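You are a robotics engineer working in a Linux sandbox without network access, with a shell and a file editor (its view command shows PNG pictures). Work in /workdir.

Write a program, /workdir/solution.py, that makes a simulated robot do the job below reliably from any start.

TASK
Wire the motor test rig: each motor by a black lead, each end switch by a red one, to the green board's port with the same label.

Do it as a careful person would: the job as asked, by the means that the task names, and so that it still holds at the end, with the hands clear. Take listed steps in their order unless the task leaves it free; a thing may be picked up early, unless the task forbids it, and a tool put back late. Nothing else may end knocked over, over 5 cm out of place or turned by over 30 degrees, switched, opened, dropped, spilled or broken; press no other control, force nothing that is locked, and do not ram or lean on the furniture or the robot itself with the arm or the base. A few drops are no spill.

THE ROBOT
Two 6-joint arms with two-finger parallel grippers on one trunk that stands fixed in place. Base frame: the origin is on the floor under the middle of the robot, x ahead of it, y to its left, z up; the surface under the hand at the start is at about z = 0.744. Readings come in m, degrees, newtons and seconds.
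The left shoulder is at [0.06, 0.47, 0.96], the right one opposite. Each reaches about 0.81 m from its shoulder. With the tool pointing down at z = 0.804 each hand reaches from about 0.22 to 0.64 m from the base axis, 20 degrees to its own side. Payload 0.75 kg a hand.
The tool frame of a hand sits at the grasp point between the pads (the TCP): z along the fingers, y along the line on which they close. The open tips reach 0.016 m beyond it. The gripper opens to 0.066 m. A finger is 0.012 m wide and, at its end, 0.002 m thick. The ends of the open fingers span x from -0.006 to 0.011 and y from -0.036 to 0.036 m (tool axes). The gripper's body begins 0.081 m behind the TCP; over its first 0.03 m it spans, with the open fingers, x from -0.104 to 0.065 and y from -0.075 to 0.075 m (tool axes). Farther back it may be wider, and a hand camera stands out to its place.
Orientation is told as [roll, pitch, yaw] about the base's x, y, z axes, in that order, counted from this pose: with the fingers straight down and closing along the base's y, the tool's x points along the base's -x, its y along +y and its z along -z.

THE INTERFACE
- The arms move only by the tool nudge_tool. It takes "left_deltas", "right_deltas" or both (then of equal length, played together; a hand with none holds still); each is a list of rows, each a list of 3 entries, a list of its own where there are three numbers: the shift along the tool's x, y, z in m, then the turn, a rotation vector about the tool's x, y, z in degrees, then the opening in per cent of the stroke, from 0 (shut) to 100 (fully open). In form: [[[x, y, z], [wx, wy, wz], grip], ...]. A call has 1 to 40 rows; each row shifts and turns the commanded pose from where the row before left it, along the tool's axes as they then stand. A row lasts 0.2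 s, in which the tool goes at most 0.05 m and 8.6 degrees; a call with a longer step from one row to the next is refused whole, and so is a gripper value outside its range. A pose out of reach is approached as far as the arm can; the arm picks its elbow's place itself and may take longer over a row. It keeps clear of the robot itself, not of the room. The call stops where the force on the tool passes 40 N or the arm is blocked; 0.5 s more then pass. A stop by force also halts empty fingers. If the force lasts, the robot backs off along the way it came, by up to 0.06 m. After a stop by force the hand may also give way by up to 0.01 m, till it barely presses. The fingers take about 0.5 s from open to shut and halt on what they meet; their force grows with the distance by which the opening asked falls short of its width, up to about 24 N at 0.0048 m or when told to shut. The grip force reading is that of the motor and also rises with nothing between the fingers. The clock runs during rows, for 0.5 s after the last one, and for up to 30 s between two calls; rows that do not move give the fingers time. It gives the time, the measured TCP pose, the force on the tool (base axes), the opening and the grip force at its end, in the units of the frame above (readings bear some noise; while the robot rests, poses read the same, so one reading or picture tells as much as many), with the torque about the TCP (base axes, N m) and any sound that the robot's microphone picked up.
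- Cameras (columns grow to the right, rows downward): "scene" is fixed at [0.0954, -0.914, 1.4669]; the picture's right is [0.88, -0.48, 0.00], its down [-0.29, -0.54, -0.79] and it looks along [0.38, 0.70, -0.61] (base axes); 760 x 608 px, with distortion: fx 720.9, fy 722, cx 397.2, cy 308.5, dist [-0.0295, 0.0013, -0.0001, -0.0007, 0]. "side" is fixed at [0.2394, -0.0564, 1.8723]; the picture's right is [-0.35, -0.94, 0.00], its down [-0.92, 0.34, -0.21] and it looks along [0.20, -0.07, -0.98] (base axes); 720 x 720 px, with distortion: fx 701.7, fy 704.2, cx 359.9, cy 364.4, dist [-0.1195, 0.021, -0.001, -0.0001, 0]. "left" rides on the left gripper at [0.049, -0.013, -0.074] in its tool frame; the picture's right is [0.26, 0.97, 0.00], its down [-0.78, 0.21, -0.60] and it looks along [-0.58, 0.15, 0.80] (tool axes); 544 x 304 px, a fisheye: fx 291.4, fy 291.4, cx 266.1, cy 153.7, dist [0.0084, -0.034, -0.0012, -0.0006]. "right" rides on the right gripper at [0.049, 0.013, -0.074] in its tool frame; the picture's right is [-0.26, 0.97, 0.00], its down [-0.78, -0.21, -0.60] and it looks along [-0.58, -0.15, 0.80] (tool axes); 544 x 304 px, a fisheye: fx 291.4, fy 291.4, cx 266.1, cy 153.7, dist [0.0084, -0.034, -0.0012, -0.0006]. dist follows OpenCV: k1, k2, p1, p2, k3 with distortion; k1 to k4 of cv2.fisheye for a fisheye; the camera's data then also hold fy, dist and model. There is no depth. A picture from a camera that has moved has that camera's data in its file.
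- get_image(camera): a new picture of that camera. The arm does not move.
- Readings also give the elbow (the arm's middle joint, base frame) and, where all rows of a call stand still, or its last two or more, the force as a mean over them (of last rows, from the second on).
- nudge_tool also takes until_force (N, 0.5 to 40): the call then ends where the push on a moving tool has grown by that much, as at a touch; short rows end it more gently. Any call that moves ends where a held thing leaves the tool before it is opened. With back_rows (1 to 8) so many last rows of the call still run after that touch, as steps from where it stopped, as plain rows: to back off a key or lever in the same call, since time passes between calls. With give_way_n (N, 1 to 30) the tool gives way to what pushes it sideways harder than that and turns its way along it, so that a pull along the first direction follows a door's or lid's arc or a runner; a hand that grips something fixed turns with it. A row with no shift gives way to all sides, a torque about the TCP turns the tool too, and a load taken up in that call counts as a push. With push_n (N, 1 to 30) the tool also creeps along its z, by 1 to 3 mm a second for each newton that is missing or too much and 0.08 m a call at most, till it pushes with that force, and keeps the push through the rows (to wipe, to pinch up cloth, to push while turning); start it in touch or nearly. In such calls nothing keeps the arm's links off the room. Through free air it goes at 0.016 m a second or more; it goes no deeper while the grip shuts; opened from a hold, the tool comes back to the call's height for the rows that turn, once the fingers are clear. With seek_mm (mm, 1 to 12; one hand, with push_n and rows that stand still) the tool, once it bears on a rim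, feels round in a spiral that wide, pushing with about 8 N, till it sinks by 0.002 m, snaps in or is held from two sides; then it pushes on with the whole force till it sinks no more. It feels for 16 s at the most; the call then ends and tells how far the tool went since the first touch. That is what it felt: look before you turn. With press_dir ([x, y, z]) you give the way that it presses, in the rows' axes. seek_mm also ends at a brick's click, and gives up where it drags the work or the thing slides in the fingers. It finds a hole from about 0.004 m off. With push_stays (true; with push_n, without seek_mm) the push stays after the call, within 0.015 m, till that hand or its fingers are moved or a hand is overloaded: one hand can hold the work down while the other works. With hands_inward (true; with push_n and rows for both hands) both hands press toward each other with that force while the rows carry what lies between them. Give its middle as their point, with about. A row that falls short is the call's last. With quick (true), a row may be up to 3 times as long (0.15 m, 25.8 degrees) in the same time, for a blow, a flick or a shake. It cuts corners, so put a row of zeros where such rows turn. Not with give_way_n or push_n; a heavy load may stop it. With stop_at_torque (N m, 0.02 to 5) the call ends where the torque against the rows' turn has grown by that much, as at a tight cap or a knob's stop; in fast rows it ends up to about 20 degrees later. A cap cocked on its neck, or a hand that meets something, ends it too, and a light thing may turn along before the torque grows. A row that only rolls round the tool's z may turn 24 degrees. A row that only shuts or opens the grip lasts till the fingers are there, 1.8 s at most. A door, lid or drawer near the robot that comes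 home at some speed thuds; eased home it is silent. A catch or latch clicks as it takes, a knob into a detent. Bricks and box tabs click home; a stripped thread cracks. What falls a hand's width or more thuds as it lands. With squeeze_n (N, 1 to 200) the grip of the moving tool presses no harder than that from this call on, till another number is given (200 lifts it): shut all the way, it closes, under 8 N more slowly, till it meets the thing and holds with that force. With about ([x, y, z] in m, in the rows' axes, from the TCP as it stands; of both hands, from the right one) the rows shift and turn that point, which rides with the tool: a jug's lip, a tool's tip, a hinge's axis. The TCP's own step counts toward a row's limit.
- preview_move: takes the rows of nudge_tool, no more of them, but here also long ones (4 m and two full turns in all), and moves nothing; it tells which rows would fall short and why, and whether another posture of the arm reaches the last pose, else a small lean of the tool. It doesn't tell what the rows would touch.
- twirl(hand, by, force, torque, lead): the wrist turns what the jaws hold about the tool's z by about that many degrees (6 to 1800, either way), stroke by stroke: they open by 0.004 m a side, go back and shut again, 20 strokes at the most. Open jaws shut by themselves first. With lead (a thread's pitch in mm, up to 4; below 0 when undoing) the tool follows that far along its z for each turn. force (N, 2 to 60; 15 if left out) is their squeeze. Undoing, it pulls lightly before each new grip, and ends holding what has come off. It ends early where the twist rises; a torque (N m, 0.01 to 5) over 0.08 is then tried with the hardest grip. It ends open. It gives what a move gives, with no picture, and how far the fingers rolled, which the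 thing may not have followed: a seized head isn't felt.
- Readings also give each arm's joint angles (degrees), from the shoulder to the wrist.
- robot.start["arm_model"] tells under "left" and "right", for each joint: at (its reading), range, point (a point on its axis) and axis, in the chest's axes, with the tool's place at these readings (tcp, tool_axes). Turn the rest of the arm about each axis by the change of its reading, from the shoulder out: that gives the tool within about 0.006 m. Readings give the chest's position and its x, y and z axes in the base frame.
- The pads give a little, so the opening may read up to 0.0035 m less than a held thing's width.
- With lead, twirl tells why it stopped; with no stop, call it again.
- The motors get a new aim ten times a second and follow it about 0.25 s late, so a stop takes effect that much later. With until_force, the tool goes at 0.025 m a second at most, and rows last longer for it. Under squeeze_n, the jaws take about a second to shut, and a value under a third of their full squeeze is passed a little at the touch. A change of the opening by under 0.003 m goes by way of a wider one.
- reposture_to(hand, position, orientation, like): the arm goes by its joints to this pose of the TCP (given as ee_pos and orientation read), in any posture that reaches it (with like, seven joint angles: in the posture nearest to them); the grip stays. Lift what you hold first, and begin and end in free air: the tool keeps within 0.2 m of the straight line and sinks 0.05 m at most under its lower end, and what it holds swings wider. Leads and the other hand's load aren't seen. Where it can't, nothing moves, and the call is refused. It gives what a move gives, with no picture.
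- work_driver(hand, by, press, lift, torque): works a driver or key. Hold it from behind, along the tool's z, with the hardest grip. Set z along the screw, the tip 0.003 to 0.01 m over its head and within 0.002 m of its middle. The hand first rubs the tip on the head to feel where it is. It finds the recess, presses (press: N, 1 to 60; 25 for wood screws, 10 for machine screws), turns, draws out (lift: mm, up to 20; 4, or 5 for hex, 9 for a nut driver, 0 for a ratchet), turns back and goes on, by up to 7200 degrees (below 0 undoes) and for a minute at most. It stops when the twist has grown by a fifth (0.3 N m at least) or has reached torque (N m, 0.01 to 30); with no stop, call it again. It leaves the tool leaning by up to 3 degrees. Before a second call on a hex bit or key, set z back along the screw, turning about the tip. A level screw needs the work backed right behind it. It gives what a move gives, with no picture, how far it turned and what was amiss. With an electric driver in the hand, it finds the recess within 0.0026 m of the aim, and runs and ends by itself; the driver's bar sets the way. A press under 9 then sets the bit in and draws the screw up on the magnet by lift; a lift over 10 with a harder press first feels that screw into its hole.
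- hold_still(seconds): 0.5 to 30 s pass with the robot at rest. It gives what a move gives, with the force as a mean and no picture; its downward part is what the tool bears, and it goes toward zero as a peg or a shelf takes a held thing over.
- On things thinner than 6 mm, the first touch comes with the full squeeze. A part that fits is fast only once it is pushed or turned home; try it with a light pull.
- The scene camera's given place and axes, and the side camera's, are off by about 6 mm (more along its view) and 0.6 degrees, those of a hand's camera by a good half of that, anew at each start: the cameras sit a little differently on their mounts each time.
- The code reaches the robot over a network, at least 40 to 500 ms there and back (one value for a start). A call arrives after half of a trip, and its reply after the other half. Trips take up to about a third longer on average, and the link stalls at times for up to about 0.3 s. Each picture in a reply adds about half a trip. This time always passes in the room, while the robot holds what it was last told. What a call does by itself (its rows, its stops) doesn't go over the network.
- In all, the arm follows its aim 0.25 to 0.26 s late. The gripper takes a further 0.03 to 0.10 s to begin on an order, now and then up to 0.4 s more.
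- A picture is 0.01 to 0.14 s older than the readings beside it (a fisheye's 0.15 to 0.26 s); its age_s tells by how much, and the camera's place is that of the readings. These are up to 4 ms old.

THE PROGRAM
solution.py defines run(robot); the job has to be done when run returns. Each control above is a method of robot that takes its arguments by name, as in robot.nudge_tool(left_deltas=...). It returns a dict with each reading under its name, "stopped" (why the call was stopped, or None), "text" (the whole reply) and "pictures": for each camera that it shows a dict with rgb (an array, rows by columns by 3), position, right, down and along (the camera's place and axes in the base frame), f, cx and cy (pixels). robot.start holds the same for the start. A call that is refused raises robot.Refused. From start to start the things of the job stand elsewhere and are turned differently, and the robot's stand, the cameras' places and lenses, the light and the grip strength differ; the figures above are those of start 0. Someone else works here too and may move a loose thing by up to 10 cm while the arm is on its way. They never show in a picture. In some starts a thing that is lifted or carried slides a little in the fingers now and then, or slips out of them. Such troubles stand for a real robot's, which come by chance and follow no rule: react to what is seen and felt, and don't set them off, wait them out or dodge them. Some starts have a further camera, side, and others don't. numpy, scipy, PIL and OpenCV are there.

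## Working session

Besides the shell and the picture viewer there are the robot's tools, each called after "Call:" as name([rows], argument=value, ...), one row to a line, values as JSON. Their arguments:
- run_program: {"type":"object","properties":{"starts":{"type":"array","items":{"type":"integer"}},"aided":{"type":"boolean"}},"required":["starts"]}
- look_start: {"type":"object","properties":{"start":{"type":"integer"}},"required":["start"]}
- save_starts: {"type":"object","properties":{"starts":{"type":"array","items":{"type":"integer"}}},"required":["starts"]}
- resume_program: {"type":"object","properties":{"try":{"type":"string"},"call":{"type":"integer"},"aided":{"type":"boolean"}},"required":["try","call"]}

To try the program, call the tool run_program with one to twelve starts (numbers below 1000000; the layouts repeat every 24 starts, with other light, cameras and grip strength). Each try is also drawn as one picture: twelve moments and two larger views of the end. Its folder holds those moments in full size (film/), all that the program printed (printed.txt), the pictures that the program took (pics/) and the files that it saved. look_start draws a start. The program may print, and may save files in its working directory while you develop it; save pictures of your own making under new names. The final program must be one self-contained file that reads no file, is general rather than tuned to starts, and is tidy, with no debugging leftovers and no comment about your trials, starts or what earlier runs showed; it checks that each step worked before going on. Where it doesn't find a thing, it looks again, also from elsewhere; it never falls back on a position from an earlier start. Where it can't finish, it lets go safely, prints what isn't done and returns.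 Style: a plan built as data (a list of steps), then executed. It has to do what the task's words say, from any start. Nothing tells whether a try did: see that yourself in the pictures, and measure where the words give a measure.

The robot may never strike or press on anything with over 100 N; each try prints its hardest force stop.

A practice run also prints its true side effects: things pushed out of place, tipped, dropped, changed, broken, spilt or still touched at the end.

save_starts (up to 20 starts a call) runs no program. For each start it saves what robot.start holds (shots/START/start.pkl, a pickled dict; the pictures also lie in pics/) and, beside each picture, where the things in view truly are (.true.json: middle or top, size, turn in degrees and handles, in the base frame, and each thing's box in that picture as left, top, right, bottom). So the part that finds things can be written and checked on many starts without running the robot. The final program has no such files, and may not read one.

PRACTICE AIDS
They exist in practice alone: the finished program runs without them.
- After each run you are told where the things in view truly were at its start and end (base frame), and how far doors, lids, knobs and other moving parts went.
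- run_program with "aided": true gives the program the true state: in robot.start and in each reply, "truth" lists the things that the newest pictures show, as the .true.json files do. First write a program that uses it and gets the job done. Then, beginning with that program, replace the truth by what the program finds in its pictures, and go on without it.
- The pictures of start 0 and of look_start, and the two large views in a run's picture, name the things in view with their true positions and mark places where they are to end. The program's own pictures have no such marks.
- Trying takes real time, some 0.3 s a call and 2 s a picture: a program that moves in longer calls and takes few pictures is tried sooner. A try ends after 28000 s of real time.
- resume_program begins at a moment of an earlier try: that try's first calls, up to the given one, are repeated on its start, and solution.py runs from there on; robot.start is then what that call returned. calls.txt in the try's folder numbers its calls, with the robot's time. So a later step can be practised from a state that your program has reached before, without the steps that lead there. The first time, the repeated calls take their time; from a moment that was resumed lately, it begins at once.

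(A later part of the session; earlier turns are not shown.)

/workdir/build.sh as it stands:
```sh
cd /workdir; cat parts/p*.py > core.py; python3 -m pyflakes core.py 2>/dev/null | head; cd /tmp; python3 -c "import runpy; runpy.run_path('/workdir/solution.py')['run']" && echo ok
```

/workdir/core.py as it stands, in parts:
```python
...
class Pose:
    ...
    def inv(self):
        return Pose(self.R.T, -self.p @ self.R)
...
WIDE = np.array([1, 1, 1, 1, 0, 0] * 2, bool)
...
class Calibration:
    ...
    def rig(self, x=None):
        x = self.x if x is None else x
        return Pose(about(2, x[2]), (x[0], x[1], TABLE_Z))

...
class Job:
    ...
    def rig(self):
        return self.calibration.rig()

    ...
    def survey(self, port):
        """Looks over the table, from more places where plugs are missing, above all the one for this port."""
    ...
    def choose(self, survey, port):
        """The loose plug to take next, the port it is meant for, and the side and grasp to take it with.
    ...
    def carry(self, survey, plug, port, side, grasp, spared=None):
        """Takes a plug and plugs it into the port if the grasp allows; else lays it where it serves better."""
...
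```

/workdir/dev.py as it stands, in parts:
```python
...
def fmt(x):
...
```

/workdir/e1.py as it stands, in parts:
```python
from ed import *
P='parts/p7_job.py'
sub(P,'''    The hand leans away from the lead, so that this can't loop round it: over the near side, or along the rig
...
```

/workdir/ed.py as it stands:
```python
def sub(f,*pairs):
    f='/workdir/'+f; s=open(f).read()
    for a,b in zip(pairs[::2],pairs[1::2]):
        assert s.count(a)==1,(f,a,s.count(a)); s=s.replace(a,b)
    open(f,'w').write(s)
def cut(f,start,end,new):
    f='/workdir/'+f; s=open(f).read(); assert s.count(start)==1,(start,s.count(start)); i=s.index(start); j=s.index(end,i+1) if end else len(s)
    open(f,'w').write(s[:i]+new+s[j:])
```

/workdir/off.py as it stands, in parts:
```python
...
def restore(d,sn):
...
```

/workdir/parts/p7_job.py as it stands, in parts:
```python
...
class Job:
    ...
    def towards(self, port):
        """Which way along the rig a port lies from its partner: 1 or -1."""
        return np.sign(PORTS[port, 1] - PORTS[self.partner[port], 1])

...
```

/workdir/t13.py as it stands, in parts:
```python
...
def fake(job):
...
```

```bash
cd /workdir && cat > t27.py <<'E'
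import sys,off,dev,core,t13,time,glob,numpy as np
from core import *
from dev import fmt
for a in sys.argv[1:]:
    d,sn,port=a.split(':'); port=int(port); job,views=off.restore('runs/'+d,int(sn)); S=off.survey(job,views); rec=t13.fake(job); job.hold=None
    t=time.time(); c=job.choose(S,port); print(a,fmt(c),end=' '); t13.W[0]=c[0].shape.width-0.001; n=len(job.laid)
    job.carry(S,*c); print([ (job.rig.inv(l[[0,-1]])[:,:2].ravel()*1000).round() for l in job.laid[n:]],f'top{max(a.p[2] for s,a in rec):.2f} {time.time()-t:.0f}s')
E
python3 t27.py 030_start22:484:7 030_start22:515:7 030_start22:549:7 030_start22:615:7 030_start22:717:7 030_start22:903:7 030_start20:39:5 030_start0:88:5
```

```text
Traceback (most recent call last):
  File "/workdir/t27.py", line 6, in <module>
    t=time.time(); c=job.choose(S,port); print(a,fmt(c),end=' '); t13.W[0]=c[0].shape.width-0.001; n=len(job.laid)
                     ~~~~~~~~~~^^^^^^^^
  File "/workdir/core.py", line 1537, in choose
    effort, side, grasp = self.straight_way(plug, port)
                          ~~~~~~~~~~~~~~~~~^^^^^^^^^^^^
  File "/workdir/core.py", line 1469, in straight_way
    for side, (price, swing) in self.pluggers(port, plug.shape.on_edge).items():
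                                ~~~~~~~~~~~~~^^^^^^^^^^^^^^^^^^^^^^^^^^
  File "/workdir/core.py", line 1448, in pluggers
    leans = side not in options and min((dock.leans(side, held_at(70), spare) for dock in self.docks(port, on_edge)), key=len)
                                                                                          ~~~~~~~~~~^^^^^^^^^^^^^^^
  File "/workdir/core.py", line 1440, in docks
    yaws = [0] * (WIDE[port] or not on_edge) + [-90 * self.towards(port)] * on_edge
           ~~~~^~~~~~~~~~~~~~~~~~~~~~~~~~~~~
TypeError: can't multiply sequence by non-int of type 'numpy.bool'
```

```bash
cd /workdir && python3 - <<'E'
from ed import *
sub('parts/p7_job.py',"        yaws = [0] * (WIDE[port] or not on_edge) + [-90 * self.towards(port)] * on_edge\n",
"        along = -90 * self.towards(port)\n        yaws = [0] if not on_edge else [0, along] if WIDE[port] else [along]\n")
E
sh build.sh; python3 t26.py & python3 t27.py 030_start22:484:7 030_start22:515:7 030_start22:549:7 030_start22:615:7 030_start22:717:7 030_start22:903:7 030_start20:39:5 030_start0:88:5 > t27.txt; wait; cat t27.txt
```

```text
ok
Be[135.   64.4   8.6]h-20 {'left': (0.0, 92), 'right': (3.0, 92)} {'left': (3.3333333333333335, 74)} (12.6,left,Gs74t-20c5.4)
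{0, 1, 2, 4, 5, 6, 7, 8, 10, 11} rows 280 q [  63.  -24.   34. -170.] [119.  22.  83. -40.]
[-11. 282. 134.   0.  11.] [  5. 256. 135.  16.  11.] [ 21. 230. 135.  32.  11.] [ 38. 204. 141.  50.  12.] [ 55. 178. 141.  67.  13.] [ 72. 153. 136.  85.  15.] [ 88. 128. 135. 101.  17.] [105. 103. 134. 117.  19.] [122.  78. 132. 132.  21.] [130.  66.  99. 140.  22.] [130.  66.  67. 140.  22.] [126.  69.  38. 140.  21.] [128.  69.  14. 140.  21.] [131.  66.  42. 140.  22.] [134.  63.  87. 140.  23.] [136.  61. 119. 140.  23.] [110.  60. 141. 120.  21.] [ 82.  59. 141. 100.  18.] [ 55.  58. 147.  79.  15.] [ 28.  58. 158.  58.  13.] [  1.  59. 164.  37.  11.] [-25.  59. 164.  18.  10.] [-51.  60. 163.   0.  10.] [-51.  60. 138.   0.  10.] [-53.  60.  97.   0.  18.] [-51.  60.  74.   0.  18.] [-23.  61.  62.   0.  18.] [ 6. 61. 50.  0. 18.] [30. 61. 44.  0. 18.] [ 8. 60. 40.  0. 18.] [-17.  59.  62.   0.  18.] [-56.  60.  74.   0.  18.] [-75.  60. 102.   0.  18.] [-75.  60. 146.   0.  18.] [-75.  60. 102.   0.  18.] [-53.  60.  75.   0.  18.] [-53.  60. 118.   0.  18.] [-49.  56. 168.   0.  11.] [-55.  56. 168.  23.   8.] [-61.  56. 167.  46.   7.] [-65.  56. 166.  68.   8.] [-70.  57. 164.  90.  10.] [-70.  57. 124.  90.  12.] [-70.  57.  81.  90.  12.] [-44.  57.  62.  90.  13.] [-30.  58.  40.  90.  13.] [-29.  49.  72.  91.  13.] [-70.  57.  81.  90.  12.] [-70.  57. 124.  90.  12.] 
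0 [ 0.3 -0.2] 7:l0r0/l3 2:r0/r3 8:r0/r3 1:r0/r3 6:l0/l3 0:r0/r3 9:r2/r3 3:r0/r3
2 [ 0.3 -0.1] 7:l0r3/l3 2:r0/r3 8:r0/r3 1:r0/r3 6:l0/l3 0:l0r0/r3 9:r2/r3 3:r0/r3
3 [ 0.3 -0.1] 7:l0/l3 2:r0/r3 8:r0/r3 1:l0r0/l3r3 6:l0/l3 0:l0r0/l6r3 9:r0/r3 3:r0/r3
4 [0.3 0. ] 7:l0/l3 2:l0r0/l5r3 8:r0/r3 1:l0r0/l3 6:l0/l3 0:l0r3/l3 9:r0/r3 3:l0r0/l3r3
9 [ 0.3 -0.2] 7:l0r0/l3 2:r0/r3 8:r0/r3 1:r0/r3 6:l0/l3 0:r0/r3 9:r1/r3 3:r0/r3
13 [ 0.3 -0.1] 7:l0r3/l3 2:r0/r3 8:r0/r3 1:r0/r3 6:l0/l3 0:l0r0/r3 9:r2/r3 3:r0/r3
16 [ 0.3 -0.2] 7:l0r0/l3r4 2:r0/r3 8:r2/r3 1:r0/r3 6:l0r0/l3 0:r0/r3 9:r1/r3 3:r0/r3
17 [ 0.3 -0.2] 7:l0r0/l3r3 2:r0/r3 8:r2/r3 1:r0/r3 6:l0r0/l3 0:r0/r3 9:r2/r3 3:r0/r3
22 [ 0.4 -0.1] 7:l0/l3 2:r0/r3 8:r0/r3 1:r0/r3 6:l0/l3 0:r0l3/r3 9:r2/r3 3:r0/r3
030_start22:484:7 (B[267.3 -41.7   6.3]h-92,7,right,Gm57t-35c2.6,None) [array([303., 308., 245., -58.])] top1.02 29s
030_start22:515:7 (B[260.2 186.9   5.4]h77,7,left,Gm126t48c3.3,None) [array([228., -12., 223., 358.])] top1.06 1s
030_start22:549:7 (B[ 224.4 -270.2    6. ]h-97,7,right,Gm90t0c0.0,None) [array([ 249.,   96.,  223., -268.])] top1.01 19s
030_start22:615:7 (B[289.9 421.1   5.8]h74,7,left,Gs68t-20c5.9,None) [] top1.06 1s
030_start22:717:7 (B[ 235.2 -194.4    5.8]h88,7,right,Gm90t0c0.0,None) [array([ 245., -300.,  136.,   53.])] top1.17 20s
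030_start22:903:7 (B[162.4 127.3   5.3]h95,7,left,Gm57t0c0.8,None) [array([162., -11., 135., 358.])] top1.06 1s
030_start20:39:5 (B[ 92.  483.2   5.5]h89,6,left,Gm90t0c0.0,r[ 93.  -11.9   5.8]h-91) [array([135., 450., 135.,  80.])] top1.18 4s
030_start0:88:5 (B[210.6 -60.4   6. ]h94,9,right,Gm90t0c0.0,r[ 162.8 -265.8    6.1]h-112) [array([ 135., -510.,  266., -164.])] top1.17 3s
```

```bash
cd /workdir; ls; wc -l parts/*.py; cat solution.py; cat build.sh
```

```text
__pycache__
all24.py
build.sh
core.py
dbg.py
dev.py
e1.py
e10.py
e11.py
ed.py
exp.py
exp2.py
first.pkl
held027.pkl
kk.py
lay.py
lay2.py
layouts.pkl
lean.py
lib.py
o1.txt
o2.txt
off.py
old
parts
pics
press.pkl
rigs.pkl
runs
sets.py
shots
sm.py
solution.py
st1.pkl
start0
stats.py
sv.py
t1.py
t10.py
t11.py
t12.py
t13.py
t14.py
t15.py
t16.py
t17.py
t18.py
t19.py
t2.py
t20.py
t21.py
t22.py
t23.py
t24.py
t25.py
t26.py
t27.py
t27.txt
t3.py
t4.py
t5.py
t6.py
t7.py
t8.py
t9.py
v
   203 parts/p1_base.py
   179 parts/p2_models.py
   264 parts/p3_arm.py
    68 parts/p4_find.py
   275 parts/p5_leads.py
   165 parts/p6_room.py
   814 parts/p7_job.py
  1968 total
import sys; sys.path.insert(0,"/workdir"); import dev
def run(robot):
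    dev.LIMIT[0]=4000; dev.play(robot,most=7,goes=32)
cd /workdir; cat parts/p*.py > core.py; python3 -m pyflakes core.py 2>/dev/null | head; cd /tmp; python3 -c "import runpy; runpy.run_path('/workdir/solution.py')['run']" && echo ok
```

```bash
cd /workdir; cat parts/p7_job.py | head -520
```

```text
# ---------------------------------------------------------------- the job
FLATTEST = 56  # degrees off upright from which a held plug can still be set upright against an edge
REACH = {wide: length - 0.065 for wide, length in Survey.LENGTH.items()}  # of a half-wired lead over the table
SPAN = {wide: length + 0.036 for wide, length in Survey.LENGTH.items()}  # from a held plug to the tip of the other
DRAG = 0.03  # how far a lead is pulled along as it is laid, so that its last plug comes into line
NO_LOAD = np.zeros((0, 3))
# Ways to turn a plug while its lead is lifted: cost, pitch, roll and spin. A lead that hangs from a dipping plug keeps a kink.
TILTS = sorted((abs(pitch - 30) / 30 + max(-pitch, 0) / 8 + abs(roll) / 60 + abs(spin) / 25, pitch, roll, spin)
               for pitch in range(-45, 46, 15) for roll in range(-75, 76, 15) for spin in (-25, 0, 25))
KINK_COST = 4  # for hanging a lead from the plug that goes in second: its kink would stand that plug on its edge
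HUNG, PEELED = 1.0, 0.45  # how far along its arc a lead is lifted to hang free, or to swing about its other end


class Trouble(Exception):
    """Something didn't work as it should; the job looks again and has another go."""


def swing_of(held):
    """The angle between the fingers and a plug with this pose in the tool's frame."""
    return math.degrees(math.atan2(held.R[0, 2], held.R[2, 2]))


def dragged(tail, head, span):
    """Where the tail of a lead comes to lie when its head is brought to a place."""
    gap = (tail - head) * [1, 1, 0]
    return tail - unit(gap) * np.maximum(np.linalg.norm(gap, axis=-1, keepdims=True) - span, 0)


def held_at(swing, depth=0.016):
    return Pose(about(1, swing), PINCH + about(1, swing) @ [0, 0, depth])


def swung(held, swing):
    return held.turned(about(1, swing - swing_of(held)), PINCH - [0, 0, 0.004])


class Dock:
    """How a hand brings a plug to a port. Places are counted from the port's mouth, with x pointing away from the hand.

    The hand leans away from the lead, so that this can't loop round it: over the near side, or along the rig
    for a plug that is held on its edge. It comes down through a high and a low point, on the near side of any wiring."""
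    def __init__(self, calibration, room, port, yaw, roofed, most_lean):
        self.calibration, self.room, self.most_lean = calibration, room, most_lean
        self.back = np.array([0.011, 0, 0]) if yaw and WIDE[port] else BACKS[port]
        self.mouth = Pose(about(2, yaw), PORTS[port])
        self.high, self.low = np.array([(-0.04, 0, 0.1), (-0.04, 0, 0.035)] if roofed else [(-0.015, 0, 0.05), (-0.015, 0, 0.03)]) @ self.mouth.R

    @property
    def frame(self):
        return self.calibration.rig() @ self.mouth

    def hand_at(self, tip, lean, held):
        """The hand's pose that brings the tip of a plug which is held like this to a place."""
        return self.frame @ Pose(tool(0, lean - swing_of(held)), tip) @ Pose(p=[0, 0, -NOSE]) @ held.inv

    def leans(self, side, held, spare=0.0):
        """The leans, rising, through which this arm can bring such a plug to the port; it is plugged in at the last."""
        def takes(tip, lean, held):
            pose = self.hand_at(tip, lean, held)
            return self.room.reaches(side, pose, 125) and stretch(side, pose) < 0.603 - spare and self.room.fits(pose)

        def serves(lean):
            stops = [(self.back + (0.008, 0, -0.006), held), (-NOSE * UP, swung(held, lean))]
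            return lean < max(swing_of(held) + 1, 11) and all(takes(tip, lean, how) for tip, how in stops)

        leans = [lean for lean in range(10, self.most_lean + 1, 2) if all(takes(tip, lean, held) for tip in (self.high, self.low))]
        leans = [lean for i, lean in enumerate(leans) if lean == leans[0] + 2 * i]
        last = next(filter(serves, leans[::-1]), 0)
        return [lean for lean in leans if lean <= last]


class Hold:
    """A plug in a hand: how it was taken, its pose in the tool's frame, and the port at which it has been, if any."""
    def __init__(self, arm, plug, twist):
        self.arm, self.plug, self.taken, self.heading = arm, plug, arm.pose, bearing(plug.pose.R[:, 2]) + twist
        held, self.port, self.least_swing = arm.pose.inv @ plug.pose, None, 0
        self.pose = Pose(about(1, swing_of(held)), held.p * [1, 0, 1])

    def layings(self, spot, heading, topple):
        """The hand's poses that lay the plug down flat at a spot, cheapest first; on its edge, it is toppled, best to that side."""
        swing, options = swing_of(self.pose), []
        rolls = {52 * topple: 0, -52 * topple: 2.5} if self.plug.shape.on_edge else {0: 0, 15: 0.7, -15: 0.7}
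        for roll, pitch in itertools.product(rolls, (0, 15, -15)):
            R = about(2, heading) @ about(0, roll) @ tool(180 * (swing > 0), swing - math.copysign(90, swing) + pitch)
            pose = Pose(R, spot - R @ PINCH)
            lowest = pose(np.vstack([self.load, finger_points(0.028)]))[:, 2].min()
            drop = max(lowest + 0.015 - pose(HAND_POINTS)[:, 2].min(), 0)
            if drop < 0.012:
                options.append((rolls[roll] + abs(pitch) / 20 + drop / 0.004, pose.shifted((TABLE_Z + 0.0008 + drop - lowest) * UP)))
        return sorted(options, key=lambda option: option[0])

    def nose(self, pose):
        return pose.R @ self.pose.R[:, 2]

    def arc(self, low, tail, share, pitch, roll, spin, count=16):
        """Poses that peel the lead off the table, from a low pose on, for that share of the way to above its tail."""
        pinch, heading, poses = low(PINCH), bearing(self.nose(low)), []
        for t in np.linspace(0, share * np.pi / 2, count + 1)[1:]:
            up, along = math.sin(t) ** 1.2, 1 - math.cos(t) ** 1.2
            R = about(2, heading + spin * up ** 2) @ about(1, -pitch * up) @ about(0, roll * up) @ about(2, -heading)
            shift = along * (tail - pinch) * [1, 1, 0] + up * (TABLE_Z + SPAN[self.plug.wide] - 0.015 - pinch[2]) * UP
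            poses.append(low.turned(R, pinch).shifted(shift))
        return poses

    def twist(self, pose, heading):
        """By how much the other plug, hanging from this pose, is turned from landing flat along the heading."""
        nose, wide = (pose.R @ self.pose.R)[:, [2, 0 if self.plug.shape.on_edge else 1]].T
        return wrapped(2 * (bearing(wide - wide[2] / (1.001 + nose[2]) * (nose + UP)) - heading - 90)) / 2

    @property
    def load(self):
        return self.pose(self.plug.shape.points)

    @property
    def tip(self):
        return self.pose([0, 0, NOSE])


class Job:
    def __init__(self, robot):
        self.robot, self.calibration = robot, Calibration(0, 0, 0)
        self.arms = {side: Arm(robot, side, self.calibration) for side in SIDES}
        self.parked = dict.fromkeys(SIDES, False)
        self.wall, self.room, self.hold = 0.3, None, None
        self.links, self.partner, self.wanted, self.filled = [], {}, [], set()
        self.bystanders, self.shunned, self.laid, self.tally, self.goes_left = [], [], [], collections.Counter(), 60

    @property
    def rig(self):
        return self.calibration.rig()

    @property
    def arches(self):
        return [link for link in self.links if self.filled.issuperset(link)]

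    def towards(self, port):
        """Which way along the rig a port lies from its partner: 1 or -1."""
        return np.sign(PORTS[port, 1] - PORTS[self.partner[port], 1])

    # ---- moving about
    def travel(self, arm, goal, gap=None):
        for other in self.arms.values():
            if other is not arm and not self.parked[other.side]:
                self.park(other)
        self.parked[arm.side] = False
        self.move(arm, goal, gap)

    def move(self, arm, goal, gap=None):
        arm.anchor()
        load = self.hold.load if self.hold and self.hold.arm is arm else NO_LOAD
        if not arm.go(*self.room.way(arm, goal, load), gap=gap, rest=1):
            raise Trouble(arm.hindrance)

    def park(self, arm):
        self.move(arm, Pose(tool(), SHOULDERS[arm.side] * [0, 1.1, 0] + [0.28, 0, 1.05]), gap=STROKE)
        self.parked[arm.side] = True

    def station(self, side, x, y, z):
        """A pose at or behind this place of the rig's frame from which the hand's camera looks ahead and down."""
        poses = (self.rig @ Pose(tool(0, min(130 * back - 10, 0)), [x - back, y, z]) for back in np.arange(0, 0.2, 0.01))
        return next((pose for pose in poses if self.room.reaches(side, pose)), None)

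    def pictures(self, ys, x=0.0, z=0.24):
        """Pictures from above these places along the rig, each by the nearer arm."""
        views = []
        for side in sorted(SIDES, key=lambda side: self.parked[side]):
            sign, arm = np.sign(SHOULDERS[side][1]), self.arms[side]
            for y in sorted(ys, key=lambda y: sign * y):
                pose = self.station(side, x, y, z)
                if pose and sign * self.rig([0, y, 0])[1] >= 0:
                    self.travel(arm, pose, gap=STROKE)
                    views.append(arm.look())
        return views

    def look_closely(self, point):
        options = [(cost + 2 * self.parked[side], arm, pose) for side, arm in self.arms.items()
                   for cost, pose in self.room.viewpoints(arm, point, 0.12)]
        if options:
            _, arm, pose = cheapest(options)
            self.travel(arm, pose, gap=STROKE)
            return arm.look()

    # ---- getting to know the place
    def find_rig(self):
        pictures = self.robot.start["pictures"]
        for arm in self.arms.values():
            arm.find_mount(pictures[arm.side])
        x, y, yaw, score = locate_rig([View(picture) for picture in pictures.values()])
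        self.calibration.x[:3] = x, y, yaw
        self.room = Room(self.calibration, self.wall)
        for arm in self.arms.values():
            self.park(arm)

    def calibrate(self, side):
        arm, sign, seen = self.arms[side], np.sign(SHOULDERS[side][1]), 0
        for yaw, lean, x, z in ((0, 0, -0.04, 0.24), (70, -15, 0, 0.18), (-70, -15, 0, 0.18), (0, 0, -0.06, 0.2), (-40, 0, -0.04, 0.26), (40, 0, -0.04, 0.16)):
            poses = (self.rig @ Pose(tool(sign * yaw, lean), [x, sign * y, z]) for y in np.arange(0.1, 0.5, 0.01))
            self.travel(arm, next(pose for pose in poses if sign * pose.p[1] > 0.05 and self.room.reaches(side, pose)), gap=STROKE)
            seen += arm.look().rig is not None
            if seen == 3:
                return
        raise Trouble("the %s hand's camera doesn't make out the rig" % side)

    def read_labels(self):
        views = []
        for ys in ((-0.18, 0.18), (-0.27, -0.06, 0.06, 0.27)):
            views += self.pictures(ys, x=-0.06)
            self.links = match_labels(views, self.rig)
            if self.links:
                self.partner = {a: b for link in self.links for a, b in (link, link[::-1])}
                return
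        raise Trouble("the labels aren't made out")

    def survey(self, port):
        """Looks over the table, from more places where plugs are missing, above all the one for this port."""
        views, tethers = [], {other: -self.towards(other) for other in self.filled if self.partner[other] not in self.filled}
        for count, x, z in ((8, 0.0, 0.24), (7, 0.06, 0.21), (5, -0.08, 0.24)):
            views += self.pictures((np.arange(count) - (count - 1) / 2) * 0.135, x, z)
            self.wall = find_wall(views[:8], self.rig)
            survey = Survey(views, self.rig, self.wall, self.filled)
            for wide in (False, True):
                survey.pair(wide, {other: way for other, way in tethers.items() if WIDE[other] == wide}, self.bystanders)
            self.room = Room(self.calibration, self.wall, self.filled, self.arches, survey.plugs)
            if self.partner[port] in tethers:
                if survey.hanging_on(self.partner[port]):
                    break
            elif count < 8 or len(survey.plugs) + len(self.filled) >= len(PORTS):
                break
        return survey

    def freshness(self, plug):
        """Counts up for the leads that the hands have laid; 0 for any other."""
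        return max((i + 1 for i, lane in enumerate(self.laid) if gaps_between(plug.lead, lane).mean() < 0.02), default=0)

    def overlap(self, survey, plug, other):
        """How surely the other lead lies on this one, from -1 to 1; 0 where they don't meet."""
        signs = [sign * (-0.7 if survey.covered(end) else 0.7) for sign, a, b in ((1, plug, other), (-1, other, plug)) for end in b.ends if end.meets(a.sure_lead)]
        points, later = crossings(plug.sure_lead, other.sure_lead), np.sign(self.freshness(other) - self.freshness(plug))
        for point in points:
            view = next((view for spot, view in survey.close_views if np.linalg.norm(spot - point) < 0.02), None)
            view = view or self.look_closely(point) or survey.best_views(point)[0]
            survey.close_views.append((point, view))
            signs.append((break_in(view, plug.lead, point) - break_in(view, other.lead, point)) / 0.25)
        return np.clip(np.nansum(signs) + later * bool(signs), -1, 1)

    def uppermost(self, survey, plug):
        """A plug of the uppermost of the leads that lie on this plug's lead; None where that lies free."""
        pile, top = [plug], None
        for _ in survey.leads():
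            others = [other for other in survey.leads() if not any(other in lower.ends for lower in pile)]
            doubt, other = cheapest([(-0.1, None)] + [(-self.overlap(survey, pile[-1], other), other) for other in others])
            if other is None:
                break
            pile, top = pile + [other], other
        return top

    def empty_ports(self):
        """Looks which of the filled ports have lost their plug; a port that looks empty is seen from more places."""
        signs = {port: [] for port in self.filled}
        for ys in ((-0.25, -0.13, -0.04, 0.04, 0.13, 0.25), (-0.29, -0.2, -0.09, 0, 0.09, 0.2, 0.29)):
            for view in self.pictures(ys, x=-0.04, z=0.2):
                for port, seen in signs.items():
                    lightness = slot_lightness(view, self.rig, port)
                    seen += [] if lightness is None else [lightness > 0.55]
            if all(seen and all(seen) for seen in signs.values()):
                break
        return {port for port, seen in signs.items() if seen and np.mean(seen) < 0.5}

    def check_ports(self):
        """Strikes off the ports that look empty, if a plug was heard to come out or is found lying loose."""
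        popped = any("pop" in arm.heard for arm in self.arms.values())
        for arm in self.arms.values():
            arm.heard = ""
        for port in self.empty_ports():
            self.filled.discard(port)
            if not popped and not any(plug.wide == WIDE[port] for plug in self.survey(port).plugs):
                self.filled.add(port)

    # ---- choosing
    def docks(self, port, on_edge=False):
< truncated lines 281-292 >
...m.pluggers:
            options = self.room.pluggers[port, on_edge] = {}
            for (cost, spare, steepest), side in itertools.product(((0, 0.025, 18), (3, 0.012, 30)), SIDES):
                leans = side not in options and min((dock.leans(side, held_at(70), spare) for dock in self.docks(port, on_edge)), key=len)
                if leans and leans[0] <= steepest:
                    options[side] = cost + max(28 - leans[-1], 0) / 3, leans[-1] + FLATTEST
        return self.room.pluggers[port, on_edge]

    def unwinding_yaw(self, plug, port):
        """The yaw from which the hand brings the plug to the port without winding the lead round the fingers."""
        chord = bearing(plug.middle - (plug.lead[-1] if plug.tether is None else self.rig(PORTS[plug.tether])))
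        return chord + wrapped(bearing(plug.pose.R[:, 2]) - chord) - 180 * self.towards(port)

    def failures(self, plug):
        return sum(np.linalg.norm(plug.middle - spot) < 0.015 for spot in self.shunned)

    def handicap(self, plug):
        """What speaks against taking this plug: goes that have failed there, or a half-wired lead that passes over it."""
        tethers = [other.lead for other in self.room.plugs if other.tether is not None and other is not plug]
        return 3 * self.failures(plug) + 12 * any(gaps_between(lead, plug.middle[None]).min() < 0.022 for lead in tethers)

    def straight_way(self, plug, port):
        """The cost, side and grasp for taking this plug straight to the port."""
        options = [(np.inf, None, None)]
        for side, (price, swing) in self.pluggers(port, plug.shape.on_edge).items():
            grasps = [grasp for grasp in STRAIGHT_GRASPS if grasp.swing <= swing]
            cost, side, grasp = self.room.best_grasp(side, plug, grasps, self.unwinding_yaw(plug, port))
            options.append((cost + price + self.handicap(plug), side, grasp))
        return cheapest(options)

    def moving_way(self, plug, port):
        """The cost, side and grasp for laying this plug elsewhere, better by an arm that can plug into the port."""
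        options = (self.room.best_grasp(side, plug, MOVING_GRASPS) for side in SIDES)
        return cheapest((cost + self.handicap(plug) + 5 * (side not in self.pluggers(port)), side, grasp) for cost, side, grasp in options)

    def taking_cost(self, spot, heading, port):
        """How hard it would be to take a plug that lay like this straight to the port."""
        R, best = lying(math.radians(heading)), 20
        ghost = Plug(Pose(R, spot + 0.01 * R[:, 2]), SHAPES[WIDE[port], False])
        ghost.lead = [spot - 0.3 * R[:, 2]]
        for (side, (price, swing)), grasp in itertools.product(self.pluggers(port).items(), PLAIN_GRASPS):
            pose = grasp.pose(ghost)
            cost = price + grasp.cost / 2 + max(stretch(side, pose) - 0.565, 0) / 0.01
            if grasp.swing <= swing and cost < best:
                works = self.room.grasp_pose(side, ghost, grasp) and abs(yaw_of(side, pose) - self.unwinding_yaw(ghost, port)) < 180
                best = min(best, cost + 9 * (not works))
        return best

    def spot_cost(self, spot, heading, port):
        """How badly a plug that is laid about here serves the port."""
        ahead = lying(math.radians(heading))[:, 2]
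        return np.mean([self.taking_cost(spot + 0.015 * k * ahead, heading + 12 * k, port) for k in (-1, 0, 1)])

    def natural_port(self, plug):
        """The port at which a loose lead would best begin."""
        y = self.rig.inv(plug.lead)[:, 1].mean()
        links = [link for link in self.links if WIDE[link[0]] == plug.wide]
        part, board = min(links, key=lambda link: abs(y - 0.9 * PORTS[link[0], 1]) + len(self.filled.intersection(link)))
        return part if plug.wide else board

    def detour(self, leads, links):
        """How far, along the rig, these leads lie from these pairs of ports when they are shared out best."""
        ys = [self.rig.inv(lead.lead)[:, 1].mean() for lead in leads]
        ys += [np.nan] * (len(links) - len(ys))
        return min(np.nansum([abs(y - 1.6 * PORTS[list(link), 1].mean()) for y, link in zip(order, links)]) for order in itertools.permutations(ys, len(links)))

    def tail_cost(self, port, head, tail):
        """How badly a lead's other end comes to lie once its head is in the port: slack, or on the wrong side."""
        gap = (self.rig.inv(tail) - PORTS[port])[:2]
        cost = max(REACH[WIDE[port]] - 0.04 - np.linalg.norm(gap), 0) / 0.015 + max(gap[1] * self.towards(port) + 0.06, 0) / 0.015
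        return cost + 40 * (unit(head - tail)[1] * self.towards(port) < -0.3)

    def choose(self, survey, port):
        """The loose plug to take next, the port it is meant for, and the side and grasp to take it with.

        The best lead for the port is taken straight to it. Where it lies under another lead, or so that it
        can't be taken so, the one or the other is first laid elsewhere; the last item is the lead to lay it clear of."""
        wide, link = WIDE[port], next(link for link in self.links if port in link)
        leads = [lead for lead in survey.leads() if lead.wide == wide]
        links = [other for other in self.links if WIDE[other[0]] == wide and not self.filled.intersection(other)]
        detours = [self.detour([other for other in leads if other is not lead], [other for other in links if other != link])
                   + self.detour([lead], [link]) + 0.3 * (lead.mate is None) for lead in leads]
        best = (np.inf,)
        for detour, lead in sorted(zip(detours, leads), key=lambda pair: pair[0]):
            cost = (detour - min(detours)) / 0.04
            top = (cost < best[0] or not wide) and self.tally["uncovered", port] < 5 and self.uppermost(survey, lead)
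            for plug in top.ends if top else ():
                goal = self.natural_port(plug)
                effort, side, grasp = self.moving_way(plug, goal)
                best = cheapest([best, (cost + (9 if wide else -50) + effort, plug, goal, side, grasp, lead)])
            cost += 40 * bool(top)
            for plug in lead.ends if cost < best[0] else ():
                effort, side, grasp = self.straight_way(plug, port)
                best = cheapest([best, (cost + effort + self.tail_cost(port, plug.middle, plug.lead[-1]), plug, port, side, grasp, None)])
            cost += 9 + 3 * self.tally["laid", port]
            for plug in lead.ends if cost < best[0] else ():
                effort, side, grasp = self.moving_way(plug, port)
                best = cheapest([best, (cost + effort, plug, port, side, grasp, None)])
        if best[0] == np.inf:
            raise Trouble("no lead can be taken")
        self.tally["uncovered", port] += best[-1] is not None
        return best[1:]

    def lanes(self, plug, port, spared, origin, hung):
        """Straight places for a held lead, cheapest first: the cost, the spots for its tail and its held end, and the lift.

        The lead gets there hanging free, if that is allowed, or with its tail dragged along from the origin."""
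        span, xs, ys = SPAN[plug.wide], np.arange(0.135, self.wall - 0.05, 0.022), np.arange(-0.57, 0.58, 0.03)
        spots = self.rig([(x, y, THICK / 2) for x in xs for y in ys])
        spots = spots[np.linalg.norm(spots - origin, axis=1) > span - 0.01]
        free = np.array([[(a, y, 0), (b, y + way * math.sqrt(span ** 2 - (b - a) ** 2), 0)] for a, b, y, way in itertools.product(xs, xs, ys, (1, -1))])
        free = self.rig(free[(np.abs(free[:, 1, 1]) < 0.58) & hung] + THICK / 2 * UP)
        lanes = np.vstack([np.stack([dragged(origin, spots, span), spots], 1), free])
        drawn = np.arange(len(lanes)) < len(spots)
        points = lanes[:, :1] + np.linspace(0, 1.04, 40)[:, None] * np.diff(lanes, axis=1)
        tracks = origin + np.linspace(0, 1, 30)[:, None] * (lanes[:, :1] - origin)
        gaps_to = lambda line, points=points: cKDTree(line[:, :2]).query(points[..., :2])[0]
        turns = np.array([angle(spot - origin, self.hold.arm.pose(PINCH) * [1, 1, 0] - origin * [1, 1, 0]) for spot in lanes[:, 1]])
        costs = np.linalg.norm(lanes.mean(1) - np.vstack([plug.middle, plug.lead]).mean(0), axis=1) / 0.12
        costs += drawn * ((turns / 35) ** 2 + 3 * (self.rig.inv(lanes[:, 0])[:, 0] < 0.11))
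        for other in self.room.plugs:
            if other not in plug.ends:
                gaps = gaps_to(other.line)
                earlier = other.tether is not None or spared in other.ends or plug.wide > other.wide
                costs += np.clip(1.5 - gaps.min(1) / 0.02, 0, 1) * (40 if earlier else 2.5) / len(other.ends)
                costs += np.clip(1.5 - gaps[:, [0, 1, 2, 3, -5, -4, -3, -2, -1]].min(1) / 0.03, 0, 1) * 5 / len(other.ends)
                costs += 2 * (gaps_to(other.middle[None]).min(1) < 0.02)
                costs += drawn * (gaps_to(other.line, tracks).min(1) < 0.012) * (8 if earlier else 4) / len(other.ends)
        for lane in self.laid:
            costs += 3 * (gaps_to(lane).mean(1) < 0.02)
        ends = np.array([sorted(lane, key=lambda end: -self.towards(port) * end[1]) for lane in lanes])
        away = np.min([np.linalg.norm((ends[:, 0] - SHOULDERS[side])[:, :2], axis=1) for side in self.pluggers(port) or SIDES], 0)
        costs += np.maximum(away - 0.6, 0) / 0.012 + [self.tail_cost(port, *lane) for lane in ends]
        costs += KINK_COST * (plug.wide & ~drawn & (ends != lanes).any((1, 2)))
        return [(costs[i], *lanes[i], PEELED if drawn[i] else HUNG) for i in np.argsort(costs)]

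    # ---- handling a plug
    def look_at_lying(self, arm, plug, within):
        fit = plug_at_rest(arm.look(), plug.shape, plug.pose, within)
        if fit.score > 0.5:
            plug.pose, plug.shape = fit.pose, fit.model
        return fit.score > 0.5

    def pick(self, plug, side, first):
        """Takes the plug after two closer looks, by about that grasp; tells whether it is held fit for plugging in."""
        arm = self.arms[side]
        pose = first.pose(plug)
        self.travel(arm, self.room.kept_off(pose.shifted(0.06 * (UP if pose.R[2, 0] > 0 else -pose.R[:, 2]))), gap=0.045)
        if not self.look_at_lying(arm, plug, 0.009) and not self.failures(plug):
            raise Trouble("the plug isn't where it was seen")
        alike = lambda grasps: [other for other in grasps if np.linalg.norm(rotvec(other.R.T @ first.R)) < 0.5]
        straight = [other for other in alike(STRAIGHT_GRASPS) if first.straight and other.swing < first.swing + 8]
        choices = (self.room.best_grasp(side, plug, grasps, yaw_of(side, arm.pose))[2] for grasps in (straight, alike(MOVING_GRASPS), MOVING_GRASPS))
        grasp = next(filter(None, choices), None)
        if grasp is None:
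            raise Trouble("there is no room to take the plug")
        goal, turned = self.room.grasp_pose(side, plug, grasp), lambda goal: np.degrees(np.linalg.norm(rotvec(arm.pose.R.T @ goal.R)))
        if turned(goal) > 35:
            self.move(arm, goal.shifted(0.05 * UP))
        arm.settle(goal.shifted(0.02 * UP), tries=1)
        self.look_at_lying(arm, plug, 0.003)
        arm.grip, goal = 100 * grasp.gap(plug) / STROKE, self.room.grasp_pose(side, plug, grasp) or goal
        if turned(goal) > 3 or np.linalg.norm((arm.pose(PINCH) - goal(PINCH))[:2]) > 0.005:
            arm.settle(goal.shifted(0.016 * UP), within=0.003, tries=2)
        self.grip(arm, plug, goal, grasp.twist)
        return grasp.straight

    def grip(self, arm, plug, pose, twist):
        """Shuts the fingers at that pose and lifts the plug; their opening tells how it lies between them."""
        if not arm.settle(pose):
            raise Trouble(arm.hindrance)
        arm.go(gap=0, rest=4)
        self.hold = Hold(arm, plug, twist)
        if not arm.shift(0.02 * UP, 0.025 * UP, step=0.015, rest=1) or arm.opening < 0.007:
            raise Trouble("the fingers hold no plug")
        plug.shape = min((SHAPES[plug.wide, on_edge] for on_edge in (False, True)), key=lambda shape: abs(arm.opening + 0.001 - shape.width))

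    def look_at_held(self):
        """Finds how the held plug sits in the fingers."""
        hold, arm, shape = self.hold, self.hold.arm, self.hold.plug.shape
        if abs(arm.opening + 0.001 - shape.width) > 0.0014:
            raise Trouble("the fingers don't hold the plug by its sides")
        view, likely = arm.look(), Pose(about(1, swing_of(hold.pose)), hold.pose.p * [1, 0, 1])
        fit = plug_in_hand(view, shape, [swung(likely, swing) for swing in range(hold.least_swing, 110, 4)], likely)
        x, _, z = fit.pose.inv(view.tool(PINCH))
        if fit.score < 0.45 or abs(x) > shape.thick / 2 + 0.004:
            raise Trouble("the held plug isn't made out")
        hold.pose = view.tool.inv @ fit.pose
        if not -0.022 < z < -0.006:
            raise Trouble("the plug sits badly in the fingers")

    def let_go(self, gap, away):
        arm, self.hold = self.hold.arm, None
        arm.go(gap=gap, rest=3, squeeze_n=200)
        arm.shift(0.02 * away, 0.03 * away, step=0.015, rest=1)

    @contextlib.contextmanager
    def before_port(self, arm, dock, held, gap=None):
        """Brings the hand down before a port, leaning it on the way, and afterwards out again; gives the leans."""
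        leans = dock.leans(arm.side, held)
        if not leans or swing_of(held) - leans[-1] > FLATTEST + 8:
            raise Trouble("the port is out of the arm's reach")
        way = [dock.hand_at(dock.high, lean, held) for lean in leans] + [dock.hand_at(dock.low, leans[-1], held)]
        self.travel(arm, way[0], gap)
        try:
            if not arm.go(*way[1:-1], step=0.025, rest=1):
                raise Trouble(arm.hindrance)
            yield leans
        finally:
            arm.anchor()
            arm.go(*way[::-1], step=0.025)

    def set_upright(self, dock, lean):
        """Hooks the plug's tip behind an edge and draws the eased fingers over that, so that the plug swings between them.

        The arm gives under the load, so each step starts from the swing that the hand's place tells."""
        hold, arm, shape = self.hold, self.hold.arm, self.hold.plug.shape
        edge, swing, lag = dock.back + (shape.nose_size[0] / 2, 0, 0), swing_of(hold.pose), 0.003
        behind = lambda x, z, swing: dock.hand_at(edge + (x, 0, z), lean, swung(hold.pose, swing))
        gap = lambda pose, swing: dock.frame.inv(pose(swung(hold.pose, swing)(shape.nose)))[:, 0].min() - dock.back[0]
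        clear = 0.004 - 0.00003 * (swing - lean)
        arm.settle(behind(-0.01, 0.011, swing), tries=1)
        arm.settle(behind(0.005, 0.009, swing), tries=1)
        arm.look()
        arm.settle(behind(clear, 0.005, swing), within=0.002, tries=2, point=hold.tip)
        arm.settle(behind(clear, -0.006, swing), within=0.0013, tries=3, point=hold.tip, step=0.004)
        arm.go(squeeze_n=3, rest=2)
        for _ in range(10):
            aim = max(swing - 14, lean - 6)
```

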